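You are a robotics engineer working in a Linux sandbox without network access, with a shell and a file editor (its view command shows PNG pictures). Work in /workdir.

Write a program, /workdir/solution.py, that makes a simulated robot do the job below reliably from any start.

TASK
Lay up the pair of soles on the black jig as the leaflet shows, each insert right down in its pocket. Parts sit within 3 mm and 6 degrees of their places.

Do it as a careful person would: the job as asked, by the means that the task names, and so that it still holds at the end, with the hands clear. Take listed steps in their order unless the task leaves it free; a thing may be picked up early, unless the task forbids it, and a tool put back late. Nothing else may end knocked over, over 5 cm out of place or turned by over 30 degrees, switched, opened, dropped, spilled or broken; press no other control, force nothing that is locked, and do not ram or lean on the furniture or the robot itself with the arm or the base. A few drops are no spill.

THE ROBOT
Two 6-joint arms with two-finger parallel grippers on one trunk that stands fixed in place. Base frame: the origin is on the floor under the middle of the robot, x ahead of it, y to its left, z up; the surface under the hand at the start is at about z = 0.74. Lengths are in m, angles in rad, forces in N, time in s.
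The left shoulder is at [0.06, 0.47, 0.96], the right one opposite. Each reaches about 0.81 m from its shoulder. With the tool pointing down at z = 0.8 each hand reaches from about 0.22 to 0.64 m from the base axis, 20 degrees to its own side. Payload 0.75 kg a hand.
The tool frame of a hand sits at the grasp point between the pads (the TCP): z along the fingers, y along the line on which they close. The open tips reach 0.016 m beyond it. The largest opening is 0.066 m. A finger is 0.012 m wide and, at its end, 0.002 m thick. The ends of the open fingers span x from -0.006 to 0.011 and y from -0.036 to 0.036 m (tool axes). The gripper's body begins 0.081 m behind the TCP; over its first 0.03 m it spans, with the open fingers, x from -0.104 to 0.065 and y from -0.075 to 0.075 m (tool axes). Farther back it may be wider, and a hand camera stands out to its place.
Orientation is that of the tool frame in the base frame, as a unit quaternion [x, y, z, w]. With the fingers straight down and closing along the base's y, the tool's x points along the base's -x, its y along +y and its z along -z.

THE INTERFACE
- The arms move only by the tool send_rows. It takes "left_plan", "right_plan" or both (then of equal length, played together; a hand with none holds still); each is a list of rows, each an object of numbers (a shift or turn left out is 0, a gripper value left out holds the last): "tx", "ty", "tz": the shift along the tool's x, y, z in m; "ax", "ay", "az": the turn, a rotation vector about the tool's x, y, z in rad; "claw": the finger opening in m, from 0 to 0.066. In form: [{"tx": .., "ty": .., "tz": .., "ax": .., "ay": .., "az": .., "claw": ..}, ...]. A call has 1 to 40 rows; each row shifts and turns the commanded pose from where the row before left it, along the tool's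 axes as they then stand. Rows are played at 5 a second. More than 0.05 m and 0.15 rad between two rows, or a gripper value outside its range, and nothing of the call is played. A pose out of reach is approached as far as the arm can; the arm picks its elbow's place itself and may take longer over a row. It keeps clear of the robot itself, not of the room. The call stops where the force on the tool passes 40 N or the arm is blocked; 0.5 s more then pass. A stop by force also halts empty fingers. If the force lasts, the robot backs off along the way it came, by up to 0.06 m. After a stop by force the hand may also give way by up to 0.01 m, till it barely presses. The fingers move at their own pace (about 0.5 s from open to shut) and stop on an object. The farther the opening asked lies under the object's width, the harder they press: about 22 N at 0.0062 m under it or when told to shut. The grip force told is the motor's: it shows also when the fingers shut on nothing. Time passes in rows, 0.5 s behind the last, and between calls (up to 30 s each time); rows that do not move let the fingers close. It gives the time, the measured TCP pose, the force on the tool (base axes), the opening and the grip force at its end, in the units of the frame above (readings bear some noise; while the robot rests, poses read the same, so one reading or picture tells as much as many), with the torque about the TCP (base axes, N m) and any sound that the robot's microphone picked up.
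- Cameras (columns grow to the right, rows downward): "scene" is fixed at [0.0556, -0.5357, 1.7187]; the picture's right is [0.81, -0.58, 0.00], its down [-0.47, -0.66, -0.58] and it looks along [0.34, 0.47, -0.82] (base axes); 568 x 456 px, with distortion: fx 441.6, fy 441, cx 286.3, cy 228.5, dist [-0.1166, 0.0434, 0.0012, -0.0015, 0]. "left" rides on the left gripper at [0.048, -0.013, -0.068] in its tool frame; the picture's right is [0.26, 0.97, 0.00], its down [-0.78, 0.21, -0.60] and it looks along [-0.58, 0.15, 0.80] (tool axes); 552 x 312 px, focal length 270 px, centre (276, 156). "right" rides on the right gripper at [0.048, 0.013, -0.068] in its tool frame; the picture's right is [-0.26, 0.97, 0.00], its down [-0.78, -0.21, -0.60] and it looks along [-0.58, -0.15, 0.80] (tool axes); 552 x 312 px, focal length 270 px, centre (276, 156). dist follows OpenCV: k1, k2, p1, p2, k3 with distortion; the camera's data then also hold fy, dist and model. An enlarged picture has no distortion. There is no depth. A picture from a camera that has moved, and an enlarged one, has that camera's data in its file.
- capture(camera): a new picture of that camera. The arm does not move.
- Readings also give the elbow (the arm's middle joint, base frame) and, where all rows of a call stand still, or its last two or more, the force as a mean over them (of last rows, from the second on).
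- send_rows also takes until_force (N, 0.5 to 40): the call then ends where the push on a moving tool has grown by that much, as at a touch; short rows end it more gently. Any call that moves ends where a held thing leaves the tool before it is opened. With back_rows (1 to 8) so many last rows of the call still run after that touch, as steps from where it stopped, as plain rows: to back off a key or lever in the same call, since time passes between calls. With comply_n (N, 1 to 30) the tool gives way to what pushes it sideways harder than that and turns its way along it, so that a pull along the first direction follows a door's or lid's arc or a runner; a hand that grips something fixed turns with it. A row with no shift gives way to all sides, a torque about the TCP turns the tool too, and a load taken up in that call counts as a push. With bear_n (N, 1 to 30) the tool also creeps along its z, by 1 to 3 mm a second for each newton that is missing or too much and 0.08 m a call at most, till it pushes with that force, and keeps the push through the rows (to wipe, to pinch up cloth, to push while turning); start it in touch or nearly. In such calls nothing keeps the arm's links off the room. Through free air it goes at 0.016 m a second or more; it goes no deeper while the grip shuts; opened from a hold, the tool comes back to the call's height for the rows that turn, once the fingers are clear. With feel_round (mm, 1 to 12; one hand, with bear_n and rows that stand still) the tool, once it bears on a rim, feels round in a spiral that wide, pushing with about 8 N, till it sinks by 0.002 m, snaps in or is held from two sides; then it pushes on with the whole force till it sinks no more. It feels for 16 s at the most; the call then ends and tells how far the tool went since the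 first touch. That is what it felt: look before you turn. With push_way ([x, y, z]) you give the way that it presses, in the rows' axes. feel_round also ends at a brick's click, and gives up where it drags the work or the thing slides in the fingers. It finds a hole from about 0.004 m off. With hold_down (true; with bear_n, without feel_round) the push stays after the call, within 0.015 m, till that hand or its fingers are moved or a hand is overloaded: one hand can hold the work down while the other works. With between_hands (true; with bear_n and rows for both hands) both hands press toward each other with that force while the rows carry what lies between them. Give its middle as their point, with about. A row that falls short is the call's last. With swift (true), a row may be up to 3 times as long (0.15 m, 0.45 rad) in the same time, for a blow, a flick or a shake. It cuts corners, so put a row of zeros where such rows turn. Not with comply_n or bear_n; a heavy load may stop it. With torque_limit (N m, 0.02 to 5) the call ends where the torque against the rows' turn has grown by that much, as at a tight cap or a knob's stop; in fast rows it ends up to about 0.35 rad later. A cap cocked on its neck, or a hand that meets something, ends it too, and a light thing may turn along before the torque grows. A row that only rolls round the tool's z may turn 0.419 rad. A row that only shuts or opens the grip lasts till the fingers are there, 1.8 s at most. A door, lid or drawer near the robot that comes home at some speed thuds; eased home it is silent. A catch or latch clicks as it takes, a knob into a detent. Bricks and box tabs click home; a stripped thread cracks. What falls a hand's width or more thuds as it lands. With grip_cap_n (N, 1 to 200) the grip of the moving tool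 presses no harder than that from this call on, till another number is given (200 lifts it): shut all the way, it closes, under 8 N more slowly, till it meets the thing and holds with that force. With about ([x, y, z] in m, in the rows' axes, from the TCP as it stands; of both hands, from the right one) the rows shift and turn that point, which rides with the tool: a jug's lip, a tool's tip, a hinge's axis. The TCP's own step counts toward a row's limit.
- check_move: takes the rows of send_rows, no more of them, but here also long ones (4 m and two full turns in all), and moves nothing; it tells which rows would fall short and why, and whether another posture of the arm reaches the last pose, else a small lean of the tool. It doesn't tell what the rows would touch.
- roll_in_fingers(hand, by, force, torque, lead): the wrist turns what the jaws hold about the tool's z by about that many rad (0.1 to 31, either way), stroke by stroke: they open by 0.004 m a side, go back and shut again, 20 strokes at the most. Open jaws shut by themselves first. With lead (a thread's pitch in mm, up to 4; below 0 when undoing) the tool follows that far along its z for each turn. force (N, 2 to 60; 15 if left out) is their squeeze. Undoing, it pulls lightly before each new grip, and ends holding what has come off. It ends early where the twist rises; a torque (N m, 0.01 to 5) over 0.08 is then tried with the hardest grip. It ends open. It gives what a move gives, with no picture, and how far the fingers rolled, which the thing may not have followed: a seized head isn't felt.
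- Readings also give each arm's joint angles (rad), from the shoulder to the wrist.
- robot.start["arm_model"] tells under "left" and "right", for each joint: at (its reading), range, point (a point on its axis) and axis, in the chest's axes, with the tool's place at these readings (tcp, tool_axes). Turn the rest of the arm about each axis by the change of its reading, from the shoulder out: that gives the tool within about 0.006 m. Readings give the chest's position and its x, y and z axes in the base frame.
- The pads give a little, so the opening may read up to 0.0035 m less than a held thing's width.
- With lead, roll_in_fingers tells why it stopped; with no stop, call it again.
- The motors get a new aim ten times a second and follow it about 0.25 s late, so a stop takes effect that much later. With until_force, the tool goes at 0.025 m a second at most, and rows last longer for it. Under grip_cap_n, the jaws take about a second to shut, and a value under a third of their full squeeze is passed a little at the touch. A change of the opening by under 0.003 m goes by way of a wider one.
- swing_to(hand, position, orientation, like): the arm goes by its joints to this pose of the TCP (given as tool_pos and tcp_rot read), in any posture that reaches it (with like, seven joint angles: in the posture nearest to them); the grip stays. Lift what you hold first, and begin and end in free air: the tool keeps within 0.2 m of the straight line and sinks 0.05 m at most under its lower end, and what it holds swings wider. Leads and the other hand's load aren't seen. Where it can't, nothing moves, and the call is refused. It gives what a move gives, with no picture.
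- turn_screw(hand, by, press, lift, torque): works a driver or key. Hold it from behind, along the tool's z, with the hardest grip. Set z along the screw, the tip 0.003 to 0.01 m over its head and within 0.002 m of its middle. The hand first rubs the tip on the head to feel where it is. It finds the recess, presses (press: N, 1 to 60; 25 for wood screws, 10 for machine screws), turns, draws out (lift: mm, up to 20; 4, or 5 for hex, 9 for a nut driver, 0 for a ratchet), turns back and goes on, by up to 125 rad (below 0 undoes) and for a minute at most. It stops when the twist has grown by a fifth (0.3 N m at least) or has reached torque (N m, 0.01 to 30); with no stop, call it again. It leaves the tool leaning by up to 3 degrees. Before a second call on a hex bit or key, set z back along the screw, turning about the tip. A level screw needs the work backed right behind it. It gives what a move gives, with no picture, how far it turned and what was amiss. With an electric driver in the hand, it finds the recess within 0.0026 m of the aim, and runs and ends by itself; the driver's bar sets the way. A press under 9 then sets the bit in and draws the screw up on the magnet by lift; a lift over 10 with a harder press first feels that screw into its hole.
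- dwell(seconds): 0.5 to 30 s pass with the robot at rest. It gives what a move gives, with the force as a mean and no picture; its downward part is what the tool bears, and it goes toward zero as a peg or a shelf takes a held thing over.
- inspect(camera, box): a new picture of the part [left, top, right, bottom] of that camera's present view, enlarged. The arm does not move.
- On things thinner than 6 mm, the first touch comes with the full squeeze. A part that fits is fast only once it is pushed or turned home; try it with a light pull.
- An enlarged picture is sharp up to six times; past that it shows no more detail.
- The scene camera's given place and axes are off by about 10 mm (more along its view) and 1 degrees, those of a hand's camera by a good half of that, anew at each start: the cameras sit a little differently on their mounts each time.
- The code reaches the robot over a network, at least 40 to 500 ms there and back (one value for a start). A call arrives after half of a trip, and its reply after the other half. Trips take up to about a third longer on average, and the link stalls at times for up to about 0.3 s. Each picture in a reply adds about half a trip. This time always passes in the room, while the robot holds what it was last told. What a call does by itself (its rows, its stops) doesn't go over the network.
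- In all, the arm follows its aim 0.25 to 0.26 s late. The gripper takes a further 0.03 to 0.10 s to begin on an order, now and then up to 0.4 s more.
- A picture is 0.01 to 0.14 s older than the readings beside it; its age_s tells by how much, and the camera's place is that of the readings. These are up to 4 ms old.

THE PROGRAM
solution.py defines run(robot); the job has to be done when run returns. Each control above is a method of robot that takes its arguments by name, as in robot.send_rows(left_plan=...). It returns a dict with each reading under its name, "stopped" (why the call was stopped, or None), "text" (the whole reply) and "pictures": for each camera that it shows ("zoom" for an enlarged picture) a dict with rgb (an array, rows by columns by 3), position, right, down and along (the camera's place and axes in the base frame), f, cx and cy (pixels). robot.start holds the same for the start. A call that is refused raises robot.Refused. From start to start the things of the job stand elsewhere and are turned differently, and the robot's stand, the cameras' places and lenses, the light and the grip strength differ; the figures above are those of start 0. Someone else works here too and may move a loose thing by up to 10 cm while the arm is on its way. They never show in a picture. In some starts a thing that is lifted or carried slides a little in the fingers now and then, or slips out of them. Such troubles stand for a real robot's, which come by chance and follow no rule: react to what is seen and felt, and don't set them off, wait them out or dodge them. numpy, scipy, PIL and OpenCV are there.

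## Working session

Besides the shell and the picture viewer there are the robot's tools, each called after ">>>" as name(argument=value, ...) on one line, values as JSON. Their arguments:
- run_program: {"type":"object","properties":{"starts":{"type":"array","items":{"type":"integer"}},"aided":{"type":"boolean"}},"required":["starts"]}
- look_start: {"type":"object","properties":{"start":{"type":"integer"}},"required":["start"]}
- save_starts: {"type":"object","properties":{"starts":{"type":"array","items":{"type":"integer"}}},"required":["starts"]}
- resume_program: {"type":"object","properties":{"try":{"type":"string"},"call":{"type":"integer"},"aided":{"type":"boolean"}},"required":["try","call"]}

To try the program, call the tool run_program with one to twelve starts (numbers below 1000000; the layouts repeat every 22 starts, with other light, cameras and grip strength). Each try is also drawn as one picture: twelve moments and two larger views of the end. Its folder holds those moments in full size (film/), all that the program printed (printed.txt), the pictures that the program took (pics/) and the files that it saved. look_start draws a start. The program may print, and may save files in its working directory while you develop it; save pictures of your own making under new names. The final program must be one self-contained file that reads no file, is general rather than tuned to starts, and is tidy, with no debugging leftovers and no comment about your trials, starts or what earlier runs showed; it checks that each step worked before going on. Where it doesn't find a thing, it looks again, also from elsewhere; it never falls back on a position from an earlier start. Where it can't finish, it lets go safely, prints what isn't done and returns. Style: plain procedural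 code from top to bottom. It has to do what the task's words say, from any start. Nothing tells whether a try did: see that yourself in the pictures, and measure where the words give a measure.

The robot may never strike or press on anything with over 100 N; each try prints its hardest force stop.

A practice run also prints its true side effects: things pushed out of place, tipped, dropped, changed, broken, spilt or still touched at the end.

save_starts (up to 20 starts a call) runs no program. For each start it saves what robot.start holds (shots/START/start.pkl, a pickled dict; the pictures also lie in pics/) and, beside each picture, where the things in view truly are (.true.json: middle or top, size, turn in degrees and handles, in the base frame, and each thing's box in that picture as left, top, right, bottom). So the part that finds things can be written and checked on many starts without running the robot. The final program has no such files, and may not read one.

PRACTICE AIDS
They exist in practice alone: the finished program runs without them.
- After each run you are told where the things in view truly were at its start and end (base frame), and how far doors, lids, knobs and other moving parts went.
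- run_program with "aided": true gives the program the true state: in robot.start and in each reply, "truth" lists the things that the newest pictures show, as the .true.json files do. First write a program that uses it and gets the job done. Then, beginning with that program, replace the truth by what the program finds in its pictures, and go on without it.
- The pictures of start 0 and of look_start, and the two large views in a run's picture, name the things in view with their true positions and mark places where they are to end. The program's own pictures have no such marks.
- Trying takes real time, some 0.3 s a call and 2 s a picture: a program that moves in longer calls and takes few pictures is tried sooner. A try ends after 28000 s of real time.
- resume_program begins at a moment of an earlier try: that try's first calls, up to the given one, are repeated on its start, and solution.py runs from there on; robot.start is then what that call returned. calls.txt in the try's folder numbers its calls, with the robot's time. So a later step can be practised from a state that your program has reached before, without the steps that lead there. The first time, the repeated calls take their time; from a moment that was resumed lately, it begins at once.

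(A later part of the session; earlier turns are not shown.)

```bash
cd /workdir; sed -n 1661,1990p solution.py
```

```text
def reach_for(point, way=None, heights=None):
    """An easy hand and tool pose for a point, if possible with the fingers closing along a way."""
    places = alike("cushion", pose(point + DOWN * TIP_HEIGHT["cushion"]))
    grips = [dict(grip, opening=0) for grip in grips_of("cushion")]
    costs = np.array([grip_costs(grip, places, heights) + grip["cost"]
                      + 2 * (grip["hand"] != world["busy"]) for grip in grips])
    rolls = [joints_for(grip["hand"], places @ grip["tool"], exact=False)[:, 5]
             - arms[grip["hand"]]["joints"][5] for grip in grips]
    costs += 0.1 * np.abs(rolls)
    if way is not None:
        costs += 15 * (1 - np.abs(places[:, :3, 1] @ way))
    best, heading = np.unravel_index(costs.argmin(), costs.shape)
    use(grips[best]["hand"])
    return grips[best]["hand"], fingertips_at(places[heading] @ grips[best]["tool"], point)


def press(hand, tool, shifts=()):
    """Press down with the shut fingertips, and draw them along to any shifts from there.

    Tells how high over this pose they came to rest."""
    travel(hand, on_slope(hand, tool, 0.055), claw=0)
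    poise(hand, tool)
    for height in (0.014, 0.007):
        glide(hand, way_to(hand, on_slope(hand, tool, height)))
    glide(hand, way_to(hand, raised(tool, -0.005)), pace=0.1)
    if way_to(hand, tool)[2] < -0.8 * MM:
        glide(hand, DOWN * 0.004, pace=0.1)
    height = -way_to(hand, tool)[2]
    for shift in shifts:
        glide(hand, (way_to(hand, tool) + shift) * (1, 1, 0), pace=0.1)
    rise(hand, 0.04)
    return height


def drag(part):
    """Slide a part that can't be gripped where it lies: by its top, or a sole by a hollow."""
    name, part["failed"] = part["name"], []
    if not look_closely(part):
        return
    if name in INSERTS:
        spots = np.array([(0, 0, INSERTS[name][3])])
    else:
        spots = np.array([POCKETS["cushion"], POCKETS["pad"]]) * (1, FEET[name.split()[0]], 1)
        spots[:, 2] = OUTSOLE_FLOOR if kind_of(name) == "outsole" else spots[:, 2]
    shift, spot = way_out(part), min(apply(part["pose"], spots), key=lambda each: each[0])
    hand, tool = reach_for(spot, heights=ndimage.maximum_filter(obstacles(part), 3))
    if allowed(joints_for(hand, tool), -0.08):
        press(hand, tool, np.outer((0.25, 0.5, 0.75, 1), shift))
    lose(part, part["pose"][:3, 3] + shift)


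def nudge(point, way):
    """Push along a way, just past a point, with one finger: by closing the hand a little."""
    hand, tool = reach_for(point + 0.022 * way, way)
    closing = tool[:3, 1] * np.sign(tool[:3, 1] @ way)
    tool = fingertips_at(tool, point + 0.0225 * closing)
    travel(hand, on_slope(hand, tool, 0.06), claw=OPEN)
    poise(hand, raised(tool, 6 * MM))
    lower(hand, tool, 6 * MM)
    send(hand, [{"claw": width} for width in (0.06, 0.054, 0.048, 0.044, 0.04, 0.04, 0.04)])
    let_go(hand)


def overhang(name, foot, pictures):
    """How far an insert stands out over each point of its pocket's rim; not a number if unseen."""
    rim, layers = pocket_rim(name, foot, SHAPES[name]["colour"][0], hole=False), []
    outward = np.cross(rim["along"], (0, 0, 1))
    for picture in pictures:
        sight_base(name, foot, [picture])
        in_camera = inverse(camera_of(picture)) @ base_of(name, foot)["pose"]
        points, pixels, across, _, found = match_edges(
            rim, in_camera, picture, clear_view(picture), 16)
        here, beyond = (project(picture, apply(in_camera, points + k * outward)) for k in (0, MM))
        out, per_mm = (np.sum((each - here) * across, axis=1) for each in (pixels, beyond))
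        layers.append(np.ma.masked_array(MM * out / per_mm, ~found))
    return np.ma.mean(np.ma.stack(layers), axis=0).filled(np.nan)


def look_down(hand, tool, height):
    """Two pictures from so high over a pose of the tool, from either side of it."""
    pictures = []
    for side in (0.03, -0.03):
        goal = nearest_joints(hand, aside(hand, tool, side, height), arms[hand]["aim"])
        move(hand, [([goal], 0.6)], claw=OPEN)
        pictures.append(photo(hand))
    return pictures


def seat_sole(part, foot):
    """Press a sole home; if it has missed its place, aim against that miss the next time.

    Tells whether it lies flat in its place."""
    name, seat = part["name"], seat_of(part["name"], foot)
    rim = np.c_[SHAPES[name]["outline"], SHAPES[name]["height"]]
    hand, tool = reach_for(pressing_point(name, foot))
    travel(hand, raised(tool, 0.07), OPEN)
    for pressed in (False, True):
        if pressed:
            press(hand, tool)
        pictures = look_down(hand, tool, 0.11)
        part["pose"] = look_at(name, seat, pictures)
        if part["pose"] is None:
            lose(part, seat[:3, 3])
            return False
        off = apply(part["pose"], rim) - apply(seat, rim)
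        if length(off[:, :2]).max() > 6 * MM or off[:, 2].max() > (4 if pressed else 14) * MM:
            miss = np.clip(off[:, :2].mean(axis=0), -2 * MM, 2 * MM)
            part["allowance"] = np.clip(part["allowance"] - 0.35 * miss, -2 * MM, 2 * MM)
            return False
    part["pose"] = track(SHAPES[name], seat, 2 * SETTLED, pictures, (8, 5, 3, 2))["pose"]
    return True


def seat_insert(part, foot):
    """Press an insert home; where it rides on the rim, push it off that.

    Tells whether it is right down in its pocket."""
    name = part["name"]
    rim = pocket_rim(name, foot, BRIGHT, hole=False)
    for attempt in range(7):
        hand, tool = reach_for(pressing_point(name, foot))
        proud = press(hand, tool)
        pictures = look_down(hand, tool, 0.05)
        out = overhang(name, foot, pictures)
        near = np.mean(np.isfinite(out)) > 0.6
        out = ndimage.median_filter(np.nan_to_num(out, nan=-MM), 5, mode="wrap")
        empty = proud < -2 * PROUD or not coloured_like(name, seat_of(name, foot), pictures)
        if base_of(name, foot)["astray"] or empty or not near or out.max() > 7 * MM:
            break
        if proud < PROUD * (1 + attempt / 8) and out.max() < 1 * MM:
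            return True
        base, worst = base_of(name, foot)["pose"], out.argmax()
        nudge(apply(base, rim["top"])[worst] - DOWN * INSERTS[name][3] / 2,
              base[:3, :3] @ np.cross((0, 0, 1), rim["along"][worst]))
    part["pose"] = look_at(name, part["pose"], pictures)
    if part["pose"] is None:
        lose(part, seat_of(name, foot)[:3, 3])
    return False


# ---------------------------------------------------------------- the job

KINDS = ("outsole", "midsole", "cushion", "shank", "pad")
ATTEMPTS, GRIP_ATTEMPTS = 30, 4


def get_ready():
    """Calibrate the arms and find the parts. Tells whether the jig was found."""
    overview, close_ups, sightings = [], [], []
    for hand in HANDS:
        park(hand)
    for hand in HANDS:
        use(hand)
        for shift in (0, 0.03, -0.03):
            pictures = survey(hand, shift)
            jig_pictures = calibrate(hand, pictures, sightings)
            if len(jig_pictures) > 5:
                break
        else:
            print("The jig was not found.")
            return False
        sight_fingertips(hand, pictures)
        note_table_colour(hand, pictures)
        overview, close_ups = overview + pictures, close_ups + jig_pictures
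    world["board"] = {"name": "jig", "pose": world["jig"], "astray": False, "checks left": 0}
    world["parts"] = [{"name": name, "pose": None, "last seen": None, "failed": [], "ghosts": [],
                       "lifted": False, "astray": False, "checks left": 2, "allowance": np.zeros(2)}
                      for name in list(SHAPES)[1:] + list(INSERTS)]
    for part in world["parts"]:
        part["pose"] = likeliest(part, overview + close_ups * (part["name"] == "shank"), WORK_AREA)
    for part in world["parts"]:
        if part["pose"] is None:
            look_all_over(part, -0.03, 0.25)
    map_ground(overview)
    return True


def carry(part, foot):
    """Move a part one step toward its place on a foot, or with no foot out of the way.

    Tells whether it was let go in its place."""
    part["failed"] = [each for each in part["failed"] if gap(each[1], part["pose"]) < 0.015]
    if propped(part, part["pose"]):
        gauge_roll(part)
    side = np.sign(part["pose"][1, 3] - world["jig"][1, 3])
    target = seat_of(part["name"], foot) if foot else world["jig"] @ pose((0, 0.05 * side, 0.03))
    step = plan(part, target, clearing=not foot)
    if step is None or len(part["failed"]) >= GRIP_ATTEMPTS:
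        drag(part)
        return False
    grip, start, end, last = step
    if not take(part, grip, start):
        return False
    if last:
        return insert(part, grip["hand"], foot, end)
    lay_down(part, grip["hand"], end)
    return False


def set_aside(part, away_from=None):
    """Take a part off the jig, off a sole or away from a place. Tells whether it is gone."""
    for _ in range(ATTEMPTS):
        if part["pose"] is None and not find(part):
            return True
        on_sole = part["name"] in INSERTS and soles_under(part, part["pose"][:3, 3])
        near = away_from is not None and gap(part["pose"], away_from) < CLEAR_OF / 2
        if not (on_jig(part["pose"], 0.01) or on_sole or near):
            return True
        carry(part, None)
    return False


def untouched_inserts(but):
    return [part for part in lying_parts()
            if part is not but and part["name"] in INSERTS and not part["lifted"]]


def unpile(part):
    """Take away any insert that lies on a part. Tells whether the part's place is still known."""
    rim = apply(part["pose"], SHAPES[part["name"]]["top"])
    for other in untouched_inserts(but=part):
        if other["pose"] is not None and any(covers_point(other, point, -MM) for point in rim):
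            if not look_closely(part):
                return False
            if not propped(part, part["pose"]):
                set_aside(other, away_from=other["pose"])
    return True


def uncover(part):
    """Look for a part under the untouched inserts, first under those with clutter round them."""
    clutter = ndimage.gaussian_filter(np.float32(world["clutter"] > TABLE), 8)
    inserts = [(other, other["pose"]) for other in untouched_inserts(part) if not part["lifted"]]
    for other, place in sorted(inserts, key=lambda each: -clutter[cells(each[1][:3, 3])]):
        part["ghosts"] = [ghost for ghost in part["ghosts"] if gap(ghost, place) > CLEAR_OF]
        if set_aside(other, away_from=place) and look_round(part, place[:3, 3]):
            return True
    return False


def find(part):
    """Look for a part where it was last, all over, under others, and then for faint signs of it."""
    return (part["last seen"] is not None and look_round(part, part["last seen"])
            or look_all_over(part, 0.03, 0.25) or uncover(part) or look_all_over(part, -0.03, 0.15))


def lies_at(part, seat):
    if part["pose"] is None:
        return False
    off = between(nearest_alike(part["name"], seat, part["pose"]), part["pose"])
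    return length(off[:2]) < 2 * MM and abs(off[5]) < 0.05


def lay(part, foot, placed=False):
    """Bring a part into its place on one foot and seat it there. Tells whether that worked."""
    base, seat = base_of(part["name"], foot), seat_insert if part["name"] in INSERTS else seat_sole
    for _ in range(ATTEMPTS):
        if base["astray"]:
            base.update({"astray": False, "checks left": base["checks left"] - 1})
            if not lay(base, foot, placed=True):
                return False
        elif placed:
            if seat(part, foot):
                return True
            placed = base["astray"] and part["pose"] is not None
        elif part["pose"] is not None or find(part):
            placed = unpile(part) and (
                carry(part, foot) or lies_at(part, seat_of(part["name"], foot)))
        else:
            return False
    return False


def lay_up():
    """Clear the jig and lay the parts in the leaflet's order. Tells whether all went in."""
    if not all(set_aside(part) for part in lying_parts()[::-1]):
        return False
    for kind, (foot, side) in itertools.product(KINDS, FEET.items()):
        free = [part for part in world["parts"] if part["name"] in (kind, f"{foot} {kind}")
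                and not any(part is other for other in world["laid"].values())]
        part = min(free, key=lambda each: 1 if each["pose"] is None else side * each["pose"][1, 3])
        if not lay(part, foot):
            return False
        world["laid"][kind, foot] = part
    return True


def look_over():
    """Look at the finished soles once more, and seat again any insert that has left its pocket."""
    for foot in FEET:
        pictures = views_of(world["laid"]["midsole", foot]["pose"][:3, 3], foot, 0.2, 0.03)
        for kind in INSERTS:
            seat = seat_of(kind, foot)
            seen = look_at(kind, seat, pictures) if pictures else seat
            if seen is None or gap(seen, seat) > 3 * MM:
                part = world["laid"].pop((kind, foot))
                if lay(part, foot, placed=True):
                    world["laid"][kind, foot] = part


def withdraw():
    """Set down whatever is still held, and take both hands clear of the work."""
    for hand in HANDS:
        if arms[hand]["load"]:
            height = held_pose(hand)[2, 3] - relief(None)[cells(held_pose(hand)[:3, 3])]
            glide(hand, DOWN * height)
            let_go(hand)
        park(hand)


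def run(robot):
    world.clear()
    world.update(robot=robot, laid={})
    set_up_arms(robot.start)
    try:
        if get_ready() and lay_up():
            look_over()
    except (robot.Refused, ValueError, IndexError) as error:
        print(f"Stopped early: {error}")
    withdraw()
    for kind, foot in itertools.product(KINDS, FEET):
        if (kind, foot) not in world["laid"]:
            print(f"Not done: the {foot} {kind} is not in its place.")
```

>>> run_program(starts=[113,121,123,124,130,131,110,114,116,118])

```text
start 113: the program ran to its end; ended at 1250 s after 667 calls; force stops 0; side effects: none; picture: runs/043_start113/film.png
truly, at the start (base frame, m): left-foot outsole middle [0.552, 0.177, 0.749], turned 2.0 degrees; left-foot midsole middle [0.512, -0.269, 0.752], turned 167.0 degrees; heel cushion middle [0.338, 0.151, 0.746], turned 73.0 degrees; arch shank middle [0.547, -0.057, 0.755], turned 154.0 degrees; forefoot pad middle [0.351, -0.287, 0.744], turned -16.0 degrees; right-foot outsole middle [0.481, 0.395, 0.749], turned 176.0 degrees; right-foot midsole middle [0.637, -0.4, 0.752], turned -177.0 degrees; heel cushion middle [0.421, 0.301, 0.746], turned -29.0 degrees; arch shank middle [0.344, -0.252, 0.749], turned -39.0 degrees; forefoot pad middle [0.364, -0.371, 0.744], turned 172.0 degrees; shank rest middle [0.348, 0.01, 0.745], turned -90.0 degrees; shank rest middle [0.348, -0.11, 0.745], turned -90.0 degrees
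truly, at the end (base frame, m): left-foot outsole middle [0.53, 0.011, 0.761], turned 0.0 degrees; left-foot midsole middle [0.53, 0.011, 0.768], turned 0.0 degrees; heel cushion middle [0.451, -0.112, 0.773], turned 2.0 degrees; arch shank middle [0.511, 0.018, 0.773], turned -179.0 degrees; forefoot pad middle [0.58, 0.011, 0.768], turned -180.0 degrees; right-foot outsole middle [0.53, -0.11, 0.761], turned 0.0 degrees; right-foot midsole middle [0.53, -0.11, 0.768], turned 0.0 degrees; heel cushion middle [0.45, 0.011, 0.773], turned -141.0 degrees; arch shank middle [0.512, -0.118, 0.773], turned -180.0 degrees; forefoot pad middle [0.58, -0.111, 0.768], turned 0.0 degrees; shank rest middle [0.348, -0.11, 0.745], turned -90.0 degrees; shank rest middle [0.348, 0.01, 0.745], turned -90.0 degrees

start 121: the program ran to its end; ended at 1497 s after 732 calls; force stops 0; side effects: none; picture: runs/043_start121/film.png
truly, at the start (base frame, m): left-foot outsole middle [0.596, 0.137, 0.749], turned -163.0 degrees; left-foot midsole middle [0.553, -0.288, 0.752], turned -177.0 degrees; heel cushion middle [0.408, 0.141, 0.746], turned -82.0 degrees; arch shank middle [0.329, -0.205, 0.743], turned -84.0 degrees; forefoot pad middle [0.352, -0.207, 0.748], turned -44.0 degrees; right-foot outsole middle [0.54, 0.342, 0.749], turned -27.0 degrees; right-foot midsole middle [0.59, -0.436, 0.752], turned -173.0 degrees; heel cushion middle [0.386, 0.303, 0.746], turned 80.0 degrees; arch shank middle [0.456, -0.103, 0.755], turned -100.0 degrees; forefoot pad middle [0.366, -0.384, 0.744], turned 86.0 degrees; shank rest middle [0.348, 0.01, 0.745], turned -90.0 degrees; shank rest middle [0.348, -0.11, 0.745], turned -90.0 degrees
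truly, at the end (base frame, m): left-foot outsole middle [0.532, 0.011, 0.761], turned 0.0 degrees; left-foot midsole middle [0.531, 0.011, 0.768], turned 0.0 degrees; heel cushion middle [0.451, -0.114, 0.773], turned -130.0 degrees; arch shank middle [0.513, 0.019, 0.773], turned 180.0 degrees; forefoot pad middle [0.582, 0.011, 0.768], turned -180.0 degrees; right-foot outsole middle [0.531, -0.111, 0.761], turned 0.0 degrees; right-foot midsole middle [0.531, -0.111, 0.768], turned 0.0 degrees; arch shank middle [0.512, -0.119, 0.773], turned -180.0 degrees; forefoot pad middle [0.581, -0.112, 0.768], turned 0.0 degrees; shank rest middle [0.348, -0.11, 0.745], turned -90.0 degrees; shank rest middle [0.348, 0.01, 0.745], turned -90.0 degrees

start 123: the program ran to its end; ended at 1309 s after 726 calls; force stops 0; side effects: none; picture: runs/043_start123/film.png
truly, at the start (base frame, m): left-foot outsole middle [0.56, 0.191, 0.749], turned 1.0 degrees; left-foot midsole middle [0.606, -0.271, 0.752], turned 163.0 degrees; heel cushion middle [0.346, 0.186, 0.746], turned -8.0 degrees; arch shank middle [0.435, 0.087, 0.743], turned 178.0 degrees; forefoot pad middle [0.358, -0.4, 0.744], turned 93.0 degrees; right-foot outsole middle [0.585, 0.353, 0.749], turned 147.0 degrees; right-foot midsole middle [0.587, -0.462, 0.752], turned -143.0 degrees; heel cushion middle [0.387, 0.365, 0.746], turned 80.0 degrees; arch shank middle [0.358, -0.379, 0.751], turned -46.0 degrees; forefoot pad middle [0.416, -0.237, 0.744], turned -57.0 degrees; shank rest middle [0.348, 0.01, 0.745], turned -90.0 degrees; shank rest middle [0.348, -0.11, 0.745], turned -90.0 degrees
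truly, at the end (base frame, m): left-foot outsole middle [0.53, 0.012, 0.761], turned 0.0 degrees; left-foot midsole middle [0.531, 0.012, 0.768], turned 0.0 degrees; heel cushion middle [0.451, -0.112, 0.773], turned -97.0 degrees; arch shank middle [0.512, 0.02, 0.773], turned -180.0 degrees; forefoot pad middle [0.581, 0.013, 0.768], turned 0.0 degrees; right-foot outsole middle [0.53, -0.11, 0.761], turned 0.0 degrees; right-foot midsole middle [0.531, -0.11, 0.768], turned 0.0 degrees; arch shank middle [0.512, -0.118, 0.773], turned -180.0 degrees; forefoot pad middle [0.581, -0.11, 0.768], turned -1.0 degrees; shank rest middle [0.348, -0.11, 0.745], turned -90.0 degrees; shank rest middle [0.348, 0.01, 0.745], turned -90.0 degrees

start 124: the program ran to its end; ended at 1214 s after 605 calls; force stops 0; side effects: none; picture: runs/043_start124/film.png
truly, at the start (base frame, m): left-foot outsole middle [0.539, 0.128, 0.749], turned -177.0 degrees; left-foot midsole middle [0.533, -0.251, 0.752], turned -2.0 degrees; heel cushion middle [0.352, 0.085, 0.746], turned -122.0 degrees; arch shank middle [0.35, -0.234, 0.752], turned -118.0 degrees; forefoot pad middle [0.357, -0.247, 0.744], turned -118.0 degrees; right-foot outsole middle [0.542, 0.326, 0.749], turned 54.0 degrees; right-foot midsole middle [0.514, -0.361, 0.752], turned -8.0 degrees; heel cushion middle [0.339, 0.34, 0.746], turned 146.0 degrees; arch shank middle [0.362, 0.251, 0.743], turned 91.0 degrees; forefoot pad middle [0.351, -0.319, 0.744], turned -66.0 degrees; shank rest middle [0.348, 0.01, 0.745], turned -90.0 degrees
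truly, at the end (base frame, m): left-foot outsole middle [0.531, 0.01, 0.761], turned 0.0 degrees; left-foot midsole middle [0.532, 0.01, 0.768], turned 0.0 degrees; heel cushion middle [0.452, -0.111, 0.773], turned -165.0 degrees; arch shank middle [0.513, -0.118, 0.773], turned -1.0 degrees; forefoot pad middle [0.583, 0.01, 0.768], turned -180.0 degrees; right-foot outsole middle [0.531, -0.111, 0.761], turned 0.0 degrees; right-foot midsole middle [0.531, -0.111, 0.768], turned -1.0 degrees; heel cushion middle [0.453, 0.011, 0.773], turned 104.0 degrees; arch shank middle [0.514, 0.017, 0.773], turned 0.0 degrees; forefoot pad middle [0.582, -0.111, 0.768], turned 179.0 degrees; shank rest middle [0.348, -0.11, 0.745], turned -90.0 degrees; shank rest middle [0.348, 0.01, 0.745], turned -90.0 degrees

start 130: the program ran to its end; ended at 1409 s after 738 calls; force stops 0; side effects: none; picture: runs/043_start130/film.png
truly, at the start (base frame, m): left-foot outsole middle [0.642, 0.179, 0.749], turned 174.0 degrees; left-foot midsole middle [0.625, -0.307, 0.752], turned -173.0 degrees; heel cushion middle [0.327, 0.096, 0.746], turned -107.0 degrees; arch shank middle [0.349, -0.254, 0.743], turned -169.0 degrees; forefoot pad middle [0.316, -0.178, 0.744], turned -12.0 degrees; right-foot outsole middle [0.49, 0.305, 0.749], turned 177.0 degrees; right-foot midsole middle [0.61, -0.467, 0.752], turned 169.0 degrees; heel cushion middle [0.449, 0.172, 0.746], turned -50.0 degrees; arch shank middle [0.441, -0.342, 0.743], turned -154.0 degrees; forefoot pad middle [0.364, -0.334, 0.744], turned 138.0 degrees; shank rest middle [0.348, 0.01, 0.745], turned -90.0 degrees; shank rest middle [0.348, -0.11, 0.745], turned -90.0 degrees
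truly, at the end (base frame, m): left-foot outsole middle [0.53, 0.011, 0.761], turned 0.0 degrees; left-foot midsole middle [0.53, 0.011, 0.768], turned 0.0 degrees; heel cushion middle [0.452, -0.113, 0.773], turned 151.0 degrees; arch shank middle [0.512, 0.018, 0.773], turned 0.0 degrees; forefoot pad middle [0.581, 0.01, 0.768], turned -180.0 degrees; right-foot outsole middle [0.532, -0.11, 0.761], turned 0.0 degrees; right-foot midsole middle [0.531, -0.11, 0.768], turned 0.0 degrees; heel cushion middle [0.45, 0.012, 0.773], turned 136.0 degrees; arch shank middle [0.513, -0.118, 0.773], turned 0.0 degrees; forefoot pad middle [0.582, -0.11, 0.768], turned 0.0 degrees; shank rest middle [0.348, -0.11, 0.745], turned -90.0 degrees; shank rest middle [0.348, 0.01, 0.745], turned -90.0 degrees

start 131: the program ran to its end; ended at 1016 s after 558 calls; force stops 0; side effects: none; picture: runs/043_start131/film.png
truly, at the start (base frame, m): left-foot outsole middle [0.555, 0.174, 0.749], turned 4.0 degrees; left-foot midsole middle [0.539, -0.283, 0.752], turned 166.0 degrees; heel cushion middle [0.388, 0.206, 0.746], turned -160.0 degrees; arch shank middle [0.537, -0.195, 0.743], turned 6.0 degrees; forefoot pad middle [0.352, -0.283, 0.744], turned 154.0 degrees; right-foot outsole middle [0.513, 0.347, 0.749], turned 22.0 degrees; right-foot midsole middle [0.458, -0.481, 0.752], turned -130.0 degrees; heel cushion middle [0.386, 0.14, 0.746], turned 140.0 degrees; arch shank middle [0.343, -0.172, 0.754], turned 47.0 degrees; forefoot pad middle [0.316, -0.374, 0.744], turned 88.0 degrees; shank rest middle [0.298, -0.11, 0.745], turned -90.0 degrees; shank rest middle [0.298, 0.01, 0.745], turned -90.0 degrees
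truly, at the end (base frame, m): left-foot outsole middle [0.481, 0.011, 0.761], turned 0.0 degrees; left-foot midsole middle [0.481, 0.012, 0.768], turned 0.0 degrees; heel cushion middle [0.401, 0.013, 0.773], turned 167.0 degrees; arch shank middle [0.463, 0.018, 0.773], turned 0.0 degrees; forefoot pad middle [0.532, 0.011, 0.768], turned -180.0 degrees; right-foot outsole middle [0.481, -0.11, 0.761], turned 0.0 degrees; right-foot midsole middle [0.481, -0.11, 0.768], turned 0.0 degrees; heel cushion middle [0.401, -0.111, 0.773], turned 60.0 degrees; arch shank middle [0.463, -0.117, 0.773], turned 180.0 degrees; forefoot pad middle [0.531, -0.11, 0.768], turned 179.0 degrees; shank rest middle [0.298, -0.11, 0.745], turned -90.0 degrees; shank rest middle [0.298, 0.01, 0.745], turned -90.0 degrees

start 110: the program ran to its end; ended at 985 s after 538 calls; force stops 0; side effects: none; picture: runs/043_start110/film.png
truly, at the start (base frame, m): left-foot outsole middle [0.561, 0.161, 0.749], turned -1.0 degrees; left-foot midsole middle [0.531, -0.276, 0.752], turned -165.0 degrees; heel cushion middle [0.321, 0.274, 0.746], turned -67.0 degrees; arch shank middle [0.49, -0.068, 0.755], turned 89.0 degrees; forefoot pad middle [0.372, -0.249, 0.744], turned -166.0 degrees; right-foot outsole middle [0.518, 0.391, 0.749], turned -86.0 degrees; right-foot midsole middle [0.571, -0.419, 0.752], turned 7.0 degrees; heel cushion middle [0.359, 0.118, 0.746], turned 68.0 degrees; arch shank middle [0.272, 0.129, 0.743], turned 101.0 degrees; forefoot pad middle [0.282, -0.259, 0.744], turned -33.0 degrees; shank rest middle [0.298, 0.01, 0.745], turned -90.0 degrees
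truly, at the end (base frame, m): left-foot outsole middle [0.481, 0.01, 0.761], turned 0.0 degrees; left-foot midsole middle [0.481, 0.01, 0.768], turned 0.0 degrees; heel cushion middle [0.401, 0.012, 0.773], turned -122.0 degrees; arch shank middle [0.463, -0.118, 0.773], turned 0.0 degrees; forefoot pad middle [0.531, 0.011, 0.768], turned 180.0 degrees; right-foot outsole middle [0.481, -0.111, 0.761], turned 0.0 degrees; right-foot midsole middle [0.481, -0.11, 0.768], turned 0.0 degrees; heel cushion middle [0.401, -0.112, 0.773], turned 29.0 degrees; arch shank middle [0.462, 0.018, 0.773], turned 0.0 degrees; forefoot pad middle [0.532, -0.11, 0.768], turned -180.0 degrees; shank rest middle [0.298, -0.11, 0.745], turned -90.0 degrees; shank rest middle [0.298, 0.01, 0.745], turned -90.0 degrees

start 114: the program ran to its end; ended at 1139 s after 582 calls; force stops 0; side effects: none; picture: runs/043_start114/film.png
truly, at the start (base frame, m): left-foot outsole middle [0.543, 0.173, 0.749], turned 0.0 degrees; left-foot midsole middle [0.568, -0.28, 0.752], turned 170.0 degrees; heel cushion middle [0.366, 0.173, 0.746], turned -118.0 degrees; arch shank middle [0.486, -0.093, 0.755], turned 81.0 degrees; right-foot outsole middle [0.47, 0.378, 0.749], turned 139.0 degrees; right-foot midsole middle [0.507, -0.477, 0.752], turned -78.0 degrees; heel cushion middle [0.309, 0.297, 0.746], turned -125.0 degrees; arch shank middle [0.4, -0.226, 0.743], turned -84.0 degrees; forefoot pad middle [0.333, -0.342, 0.744], turned 17.0 degrees; shank rest middle [0.348, 0.01, 0.745], turned -90.0 degrees; shank rest middle [0.348, -0.11, 0.745], turned -90.0 degrees
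truly, at the end (base frame, m): left-foot outsole middle [0.53, 0.01, 0.761], turned -1.0 degrees; left-foot midsole middle [0.53, 0.01, 0.768], turned 0.0 degrees; heel cushion middle [0.452, -0.114, 0.773], turned 5.0 degrees; arch shank middle [0.512, 0.018, 0.773], turned 0.0 degrees; forefoot pad middle [0.58, 0.009, 0.768], turned 180.0 degrees; right-foot outsole middle [0.531, -0.112, 0.761], turned 0.0 degrees; right-foot midsole middle [0.531, -0.112, 0.768], turned 0.0 degrees; heel cushion middle [0.451, 0.013, 0.773], turned 134.0 degrees; arch shank middle [0.513, -0.12, 0.773], turned -180.0 degrees; forefoot pad middle [0.581, -0.112, 0.768], turned -180.0 degrees; shank rest middle [0.348, -0.11, 0.745], turned -90.0 degrees; shank rest middle [0.348, 0.01, 0.745], turned -90.0 degrees

start 116: the program ran to its end; ended at 1020 s after 596 calls; force stops 0; side effects: none; picture: runs/043_start116/film.png
truly, at the start (base frame, m): left-foot outsole middle [0.468, 0.16, 0.749], turned 0.0 degrees; left-foot midsole middle [0.413, -0.216, 0.752], turned -1.0 degrees; heel cushion middle [0.318, 0.155, 0.746], turned -176.0 degrees; arch shank middle [0.285, 0.07, 0.743], turned 166.0 degrees; forefoot pad middle [0.496, -0.386, 0.744], turned -110.0 degrees; right-foot outsole middle [0.539, 0.291, 0.749], turned 8.0 degrees; right-foot midsole middle [0.4, -0.418, 0.752], turned -94.0 degrees; heel cushion middle [0.313, 0.229, 0.746], turned -92.0 degrees; arch shank middle [0.421, -0.005, 0.755], turned -94.0 degrees; forefoot pad middle [0.304, -0.349, 0.744], turned 99.0 degrees; shank rest middle [0.298, 0.01, 0.745], turned -90.0 degrees
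truly, at the end (base frame, m): left-foot outsole middle [0.481, 0.011, 0.761], turned 0.0 degrees; left-foot midsole middle [0.481, 0.012, 0.768], turned 0.0 degrees; heel cushion middle [0.401, -0.112, 0.773], turned 8.0 degrees; arch shank middle [0.462, -0.118, 0.773], turned 180.0 degrees; forefoot pad middle [0.53, -0.112, 0.768], turned -180.0 degrees; right-foot outsole middle [0.481, -0.111, 0.761], turned 0.0 degrees; right-foot midsole middle [0.48, -0.111, 0.768], turned 0.0 degrees; heel cushion middle [0.4, 0.014, 0.773], turned 145.0 degrees; arch shank middle [0.462, 0.019, 0.773], turned 0.0 degrees; forefoot pad middle [0.531, 0.011, 0.768], turned 0.0 degrees; shank rest middle [0.298, -0.11, 0.745], turned -90.0 degrees; shank rest middle [0.298, 0.01, 0.745], turned -90.0 degrees

start 118: the program ran to its end; ended at 1250 s after 691 calls; force stops 0; side effects: none; picture: runs/043_start118/film.png
truly, at the start (base frame, m): left-foot outsole middle [0.551, 0.186, 0.749], turned 5.0 degrees; left-foot midsole middle [0.507, -0.234, 0.752], turned 169.0 degrees; heel cushion middle [0.353, 0.114, 0.746], turned -48.0 degrees; arch shank middle [0.315, 0.133, 0.743], turned 67.0 degrees; forefoot pad middle [0.638, -0.389, 0.744], turned -131.0 degrees; right-foot outsole middle [0.506, 0.365, 0.749], turned -147.0 degrees; right-foot midsole middle [0.417, -0.44, 0.752], turned -78.0 degrees; heel cushion middle [0.353, 0.223, 0.746], turned 119.0 degrees; arch shank middle [0.541, 0.006, 0.755], turned 167.0 degrees; forefoot pad middle [0.305, -0.317, 0.744], turned 58.0 degrees; shank rest middle [0.348, 0.01, 0.745], turned -90.0 degrees; shank rest middle [0.348, -0.11, 0.745], turned -90.0 degrees
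truly, at the end (base frame, m): left-foot outsole middle [0.531, 0.01, 0.761], turned 0.0 degrees; left-foot midsole middle [0.532, 0.01, 0.768], turned 0.0 degrees; heel cushion middle [0.452, -0.111, 0.773], turned -87.0 degrees; arch shank middle [0.513, 0.017, 0.773], turned 0.0 degrees; right-foot outsole middle [0.531, -0.11, 0.761], turned 0.0 degrees; right-foot midsole middle [0.531, -0.11, 0.768], turned 0.0 degrees; heel cushion middle [0.452, 0.012, 0.773], turned 86.0 degrees; arch shank middle [0.514, -0.116, 0.773], turned -180.0 degrees; forefoot pad middle [0.582, 0.01, 0.768], turned -180.0 degrees; shank rest middle [0.348, -0.11, 0.745], turned -90.0 degrees; shank rest middle [0.348, 0.01, 0.745], turned -90.0 degrees
```

```bash
cd /workdir; for s in 113 121 123 124 130 131 110 114 116 118; do echo "$s: printed=[$(cat runs/043_start$s/printed.txt)] pics=$(ls runs/043_start$s/pics | grep -c png)"; done; ls runs/043_start121/pics | tail -10; ls runs/043_start121 runs/043_start121/film; tail -5 runs/043_start121/calls.txt; cat mont.py
```

```text
113: printed=[] pics=141
121: printed=[] pics=168
123: printed=[] pics=183
124: printed=[] pics=154
130: printed=[] pics=157
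131: printed=[] pics=128
110: printed=[] pics=123
114: printed=[] pics=132
116: printed=[] pics=131
118: printed=[] pics=186
777_right.json
777_right.png
780_right.json
780_right.png
782_right.json
782_right.png
785_left.json
785_left.png
788_left.json
788_left.png
runs/043_start121:
calls.txt
film
film.png
pics
printed.txt
solution.py

runs/043_start121/film:
00_0s.png
01_41s.png
02_97s.png
03_145s.png
04_236s.png
05_336s.png
06_533s.png
07_734s.png
08_909s.png
09_1067s.png
10_1318s.png
11_1497s.png
728 1483.7 s send_rows
729 1484.0 s capture
730 1493.4 s send_rows
731 1494.8 s send_rows
732 1496.7 s send_rows
import sys, cv2, numpy as np
def mont(ims, cols, scale=1.0):
    ims=[cv2.resize(i,None,fx=scale,fy=scale,interpolation=cv2.INTER_AREA if scale<1 else cv2.INTER_CUBIC) for i in ims]
    h=max(i.shape[0] for i in ims); w=max(i.shape[1] for i in ims)
    rows=(len(ims)+cols-1)//cols
    o=np.zeros((rows*h,cols*w,3),np.uint8)
    for k,i in enumerate(ims):
        if i.ndim==2: i=np.dstack([i]*3)
        o[k//cols*h:k//cols*h+i.shape[0],k%cols*w:k%cols*w+i.shape[1]]=i
    return o
if __name__=='__main__':
    out,cols,scale=sys.argv[1],int(sys.argv[2]),float(sys.argv[3])
    ims=[]
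    for f in sys.argv[4:]:
        i=cv2.imread(f); cv2.putText(i,'/'.join(f.split('/')[-3::2])[-30:],(3,14),0,0.45,(0,0,255),1); ims.append(i)
    cv2.imwrite(out,mont(ims,cols,scale))
```

View /workdir/runs/043_start121/film.png

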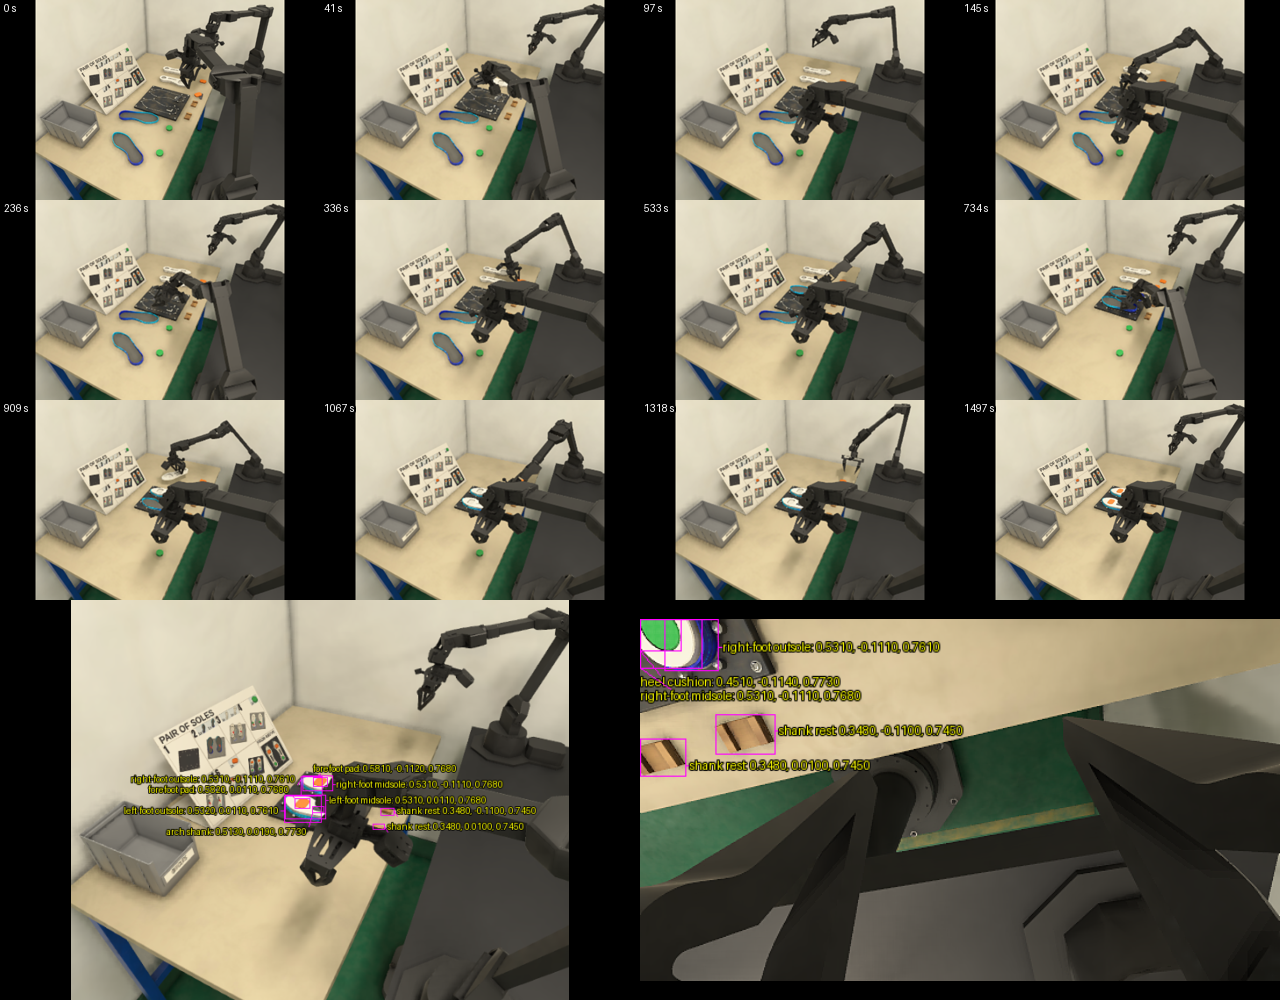

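```bash
cd /workdir; f=""; for s in 121 123; do f="$f $(ls runs/043_start$s/pics/*left.png | sort -V | tail -2)"; done; f="$f $(ls runs/043_start118/pics/*right.png | sort -V | tail -2)"; python mont.py tmp/end043.png 2 1.3 $f; echo $f
```

```text
runs/043_start121/pics/785_left.png runs/043_start121/pics/788_left.png runs/043_start123/pics/775_left.png runs/043_start123/pics/777_left.png runs/043_start118/pics/733_right.png runs/043_start118/pics/735_right.png
```

View /workdir/tmp/end043.png

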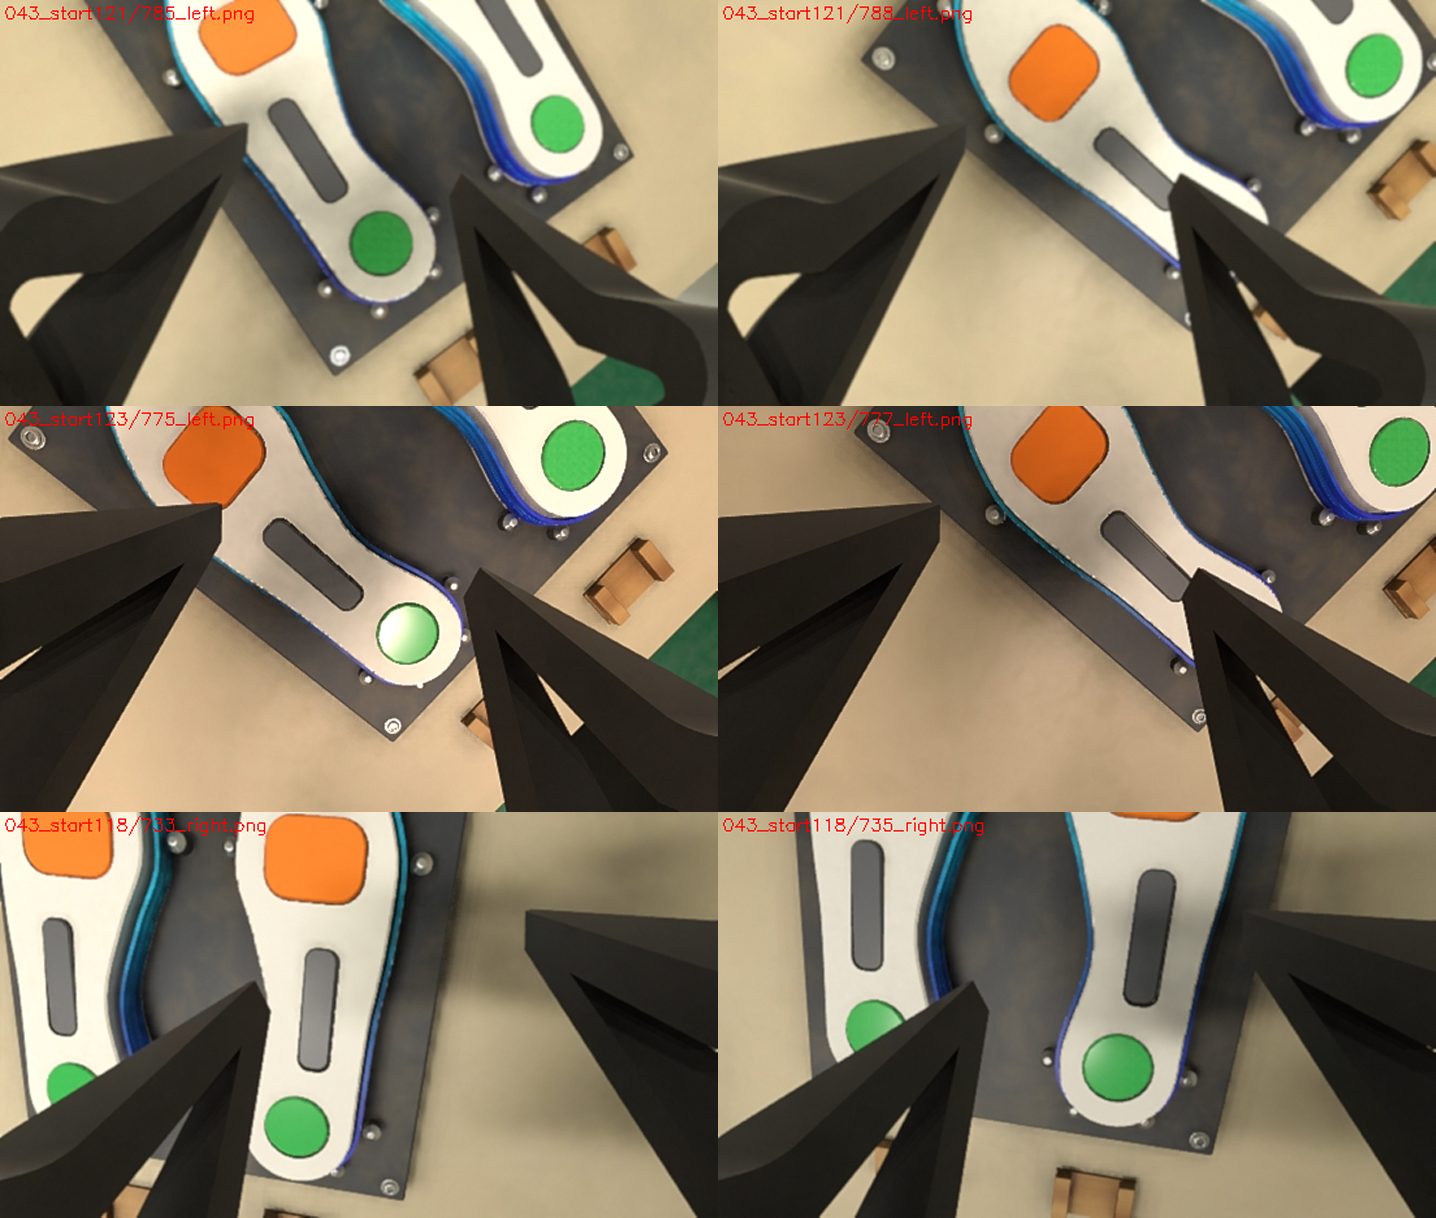

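```bash
cd /workdir; ls start0 start0/pics shots | head -60; cat shots/0/pics/*scene*.true.json | head -c 3000
```

```text
shots:
0
1
10
11
12
13
14
15
16
17
18
19
2
20
21
3
4
5
6
7
8
9

start0:
pics

start0/pics:
000_left.json
000_left.png
000_right.json
000_right.png
000_scene.json
000_scene.png
{"time_s": 0.0, "things": [{"name": "left-foot outsole", "centre": [0.561, 0.161, 0.749], "size": [0.228, 0.081, 0.019], "yaw": -1.0, "tilt": 0, "foot_top_z": [0.74, 0.759], "box": [298, 158, 322, 182]}, {"name": "left-foot midsole", "centre": [0.531, -0.276, 0.752], "size": [0.221, 0.074, 0.023], "yaw": -165.0, "tilt": 0, "foot_top_z": [0.74, 0.763], "box": [354, 256, 414, 326]}, {"name": "heel cushion", "centre": [0.321, 0.274, 0.746], "size": [0.034, 0.034, 0.012], "yaw": -67.0, "tilt": 0, "foot_top_z": [0.74, 0.752], "box": [191, 187, 203, 198]}, {"name": "arch shank", "centre": [0.49, -0.068, 0.755], "size": [0.06, 0.016, 0.006], "yaw": 89.0, "tilt": 0, "foot_top_z": [0.752, 0.758], "box": [313, 234, 327, 250]}, {"name": "forefoot pad", "centre": [0.372, -0.249, 0.744], "size": [0.036, 0.046, 0.009], "yaw": -166.0, "tilt": 0, "foot_top_z": [0.74, 0.749], "box": [317, 311, 338, 331]}, {"name": "right-foot outsole", "centre": [0.518, 0.391, 0.749], "size": [0.228, 0.081, 0.019], "yaw": -86.0, "tilt": 0, "foot_top_z": [0.74, 0.759], "box": [207, 117, 260, 162]}, {"name": "right-foot midsole", "centre": [0.571, -0.419, 0.752], "size": [0.221, 0.074, 0.023], "yaw": 7.0, "tilt": 0, "foot_top_z": [0.74, 0.763], "box": [404, 292, 469, 364]}, {"name": "heel cushion", "centre": [0.359, 0.118, 0.746], "size": [0.034, 0.034, 0.012], "yaw": 68.0, "tilt": 0, "foot_top_z": [0.74, 0.752], "box": [231, 215, 244, 228]}, {"name": "arch shank", "centre": [0.272, 0.129, 0.743], "size": [0.06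, 0.016, 0.006], "yaw": 101.0, "tilt": 0, "foot_top_z": [0.74, 0.746], "box": [199, 228, 217, 243]}, {"name": "forefoot pad", "centre": [0.282, -0.259, 0.744], "size": [0.036, 0.046, 0.009], "yaw": -33.0, "tilt": 0, "foot_top_z": [0.74, 0.749]}, {"name": "shank rest", "centre": [0.298, 0.01, 0.745], "size": [0.052, 0.032, 0.01], "yaw": -90.0, "tilt": 0, "foot_top_z": [0.74, 0.75], "box": [230, 250, 251, 272]}]}
```

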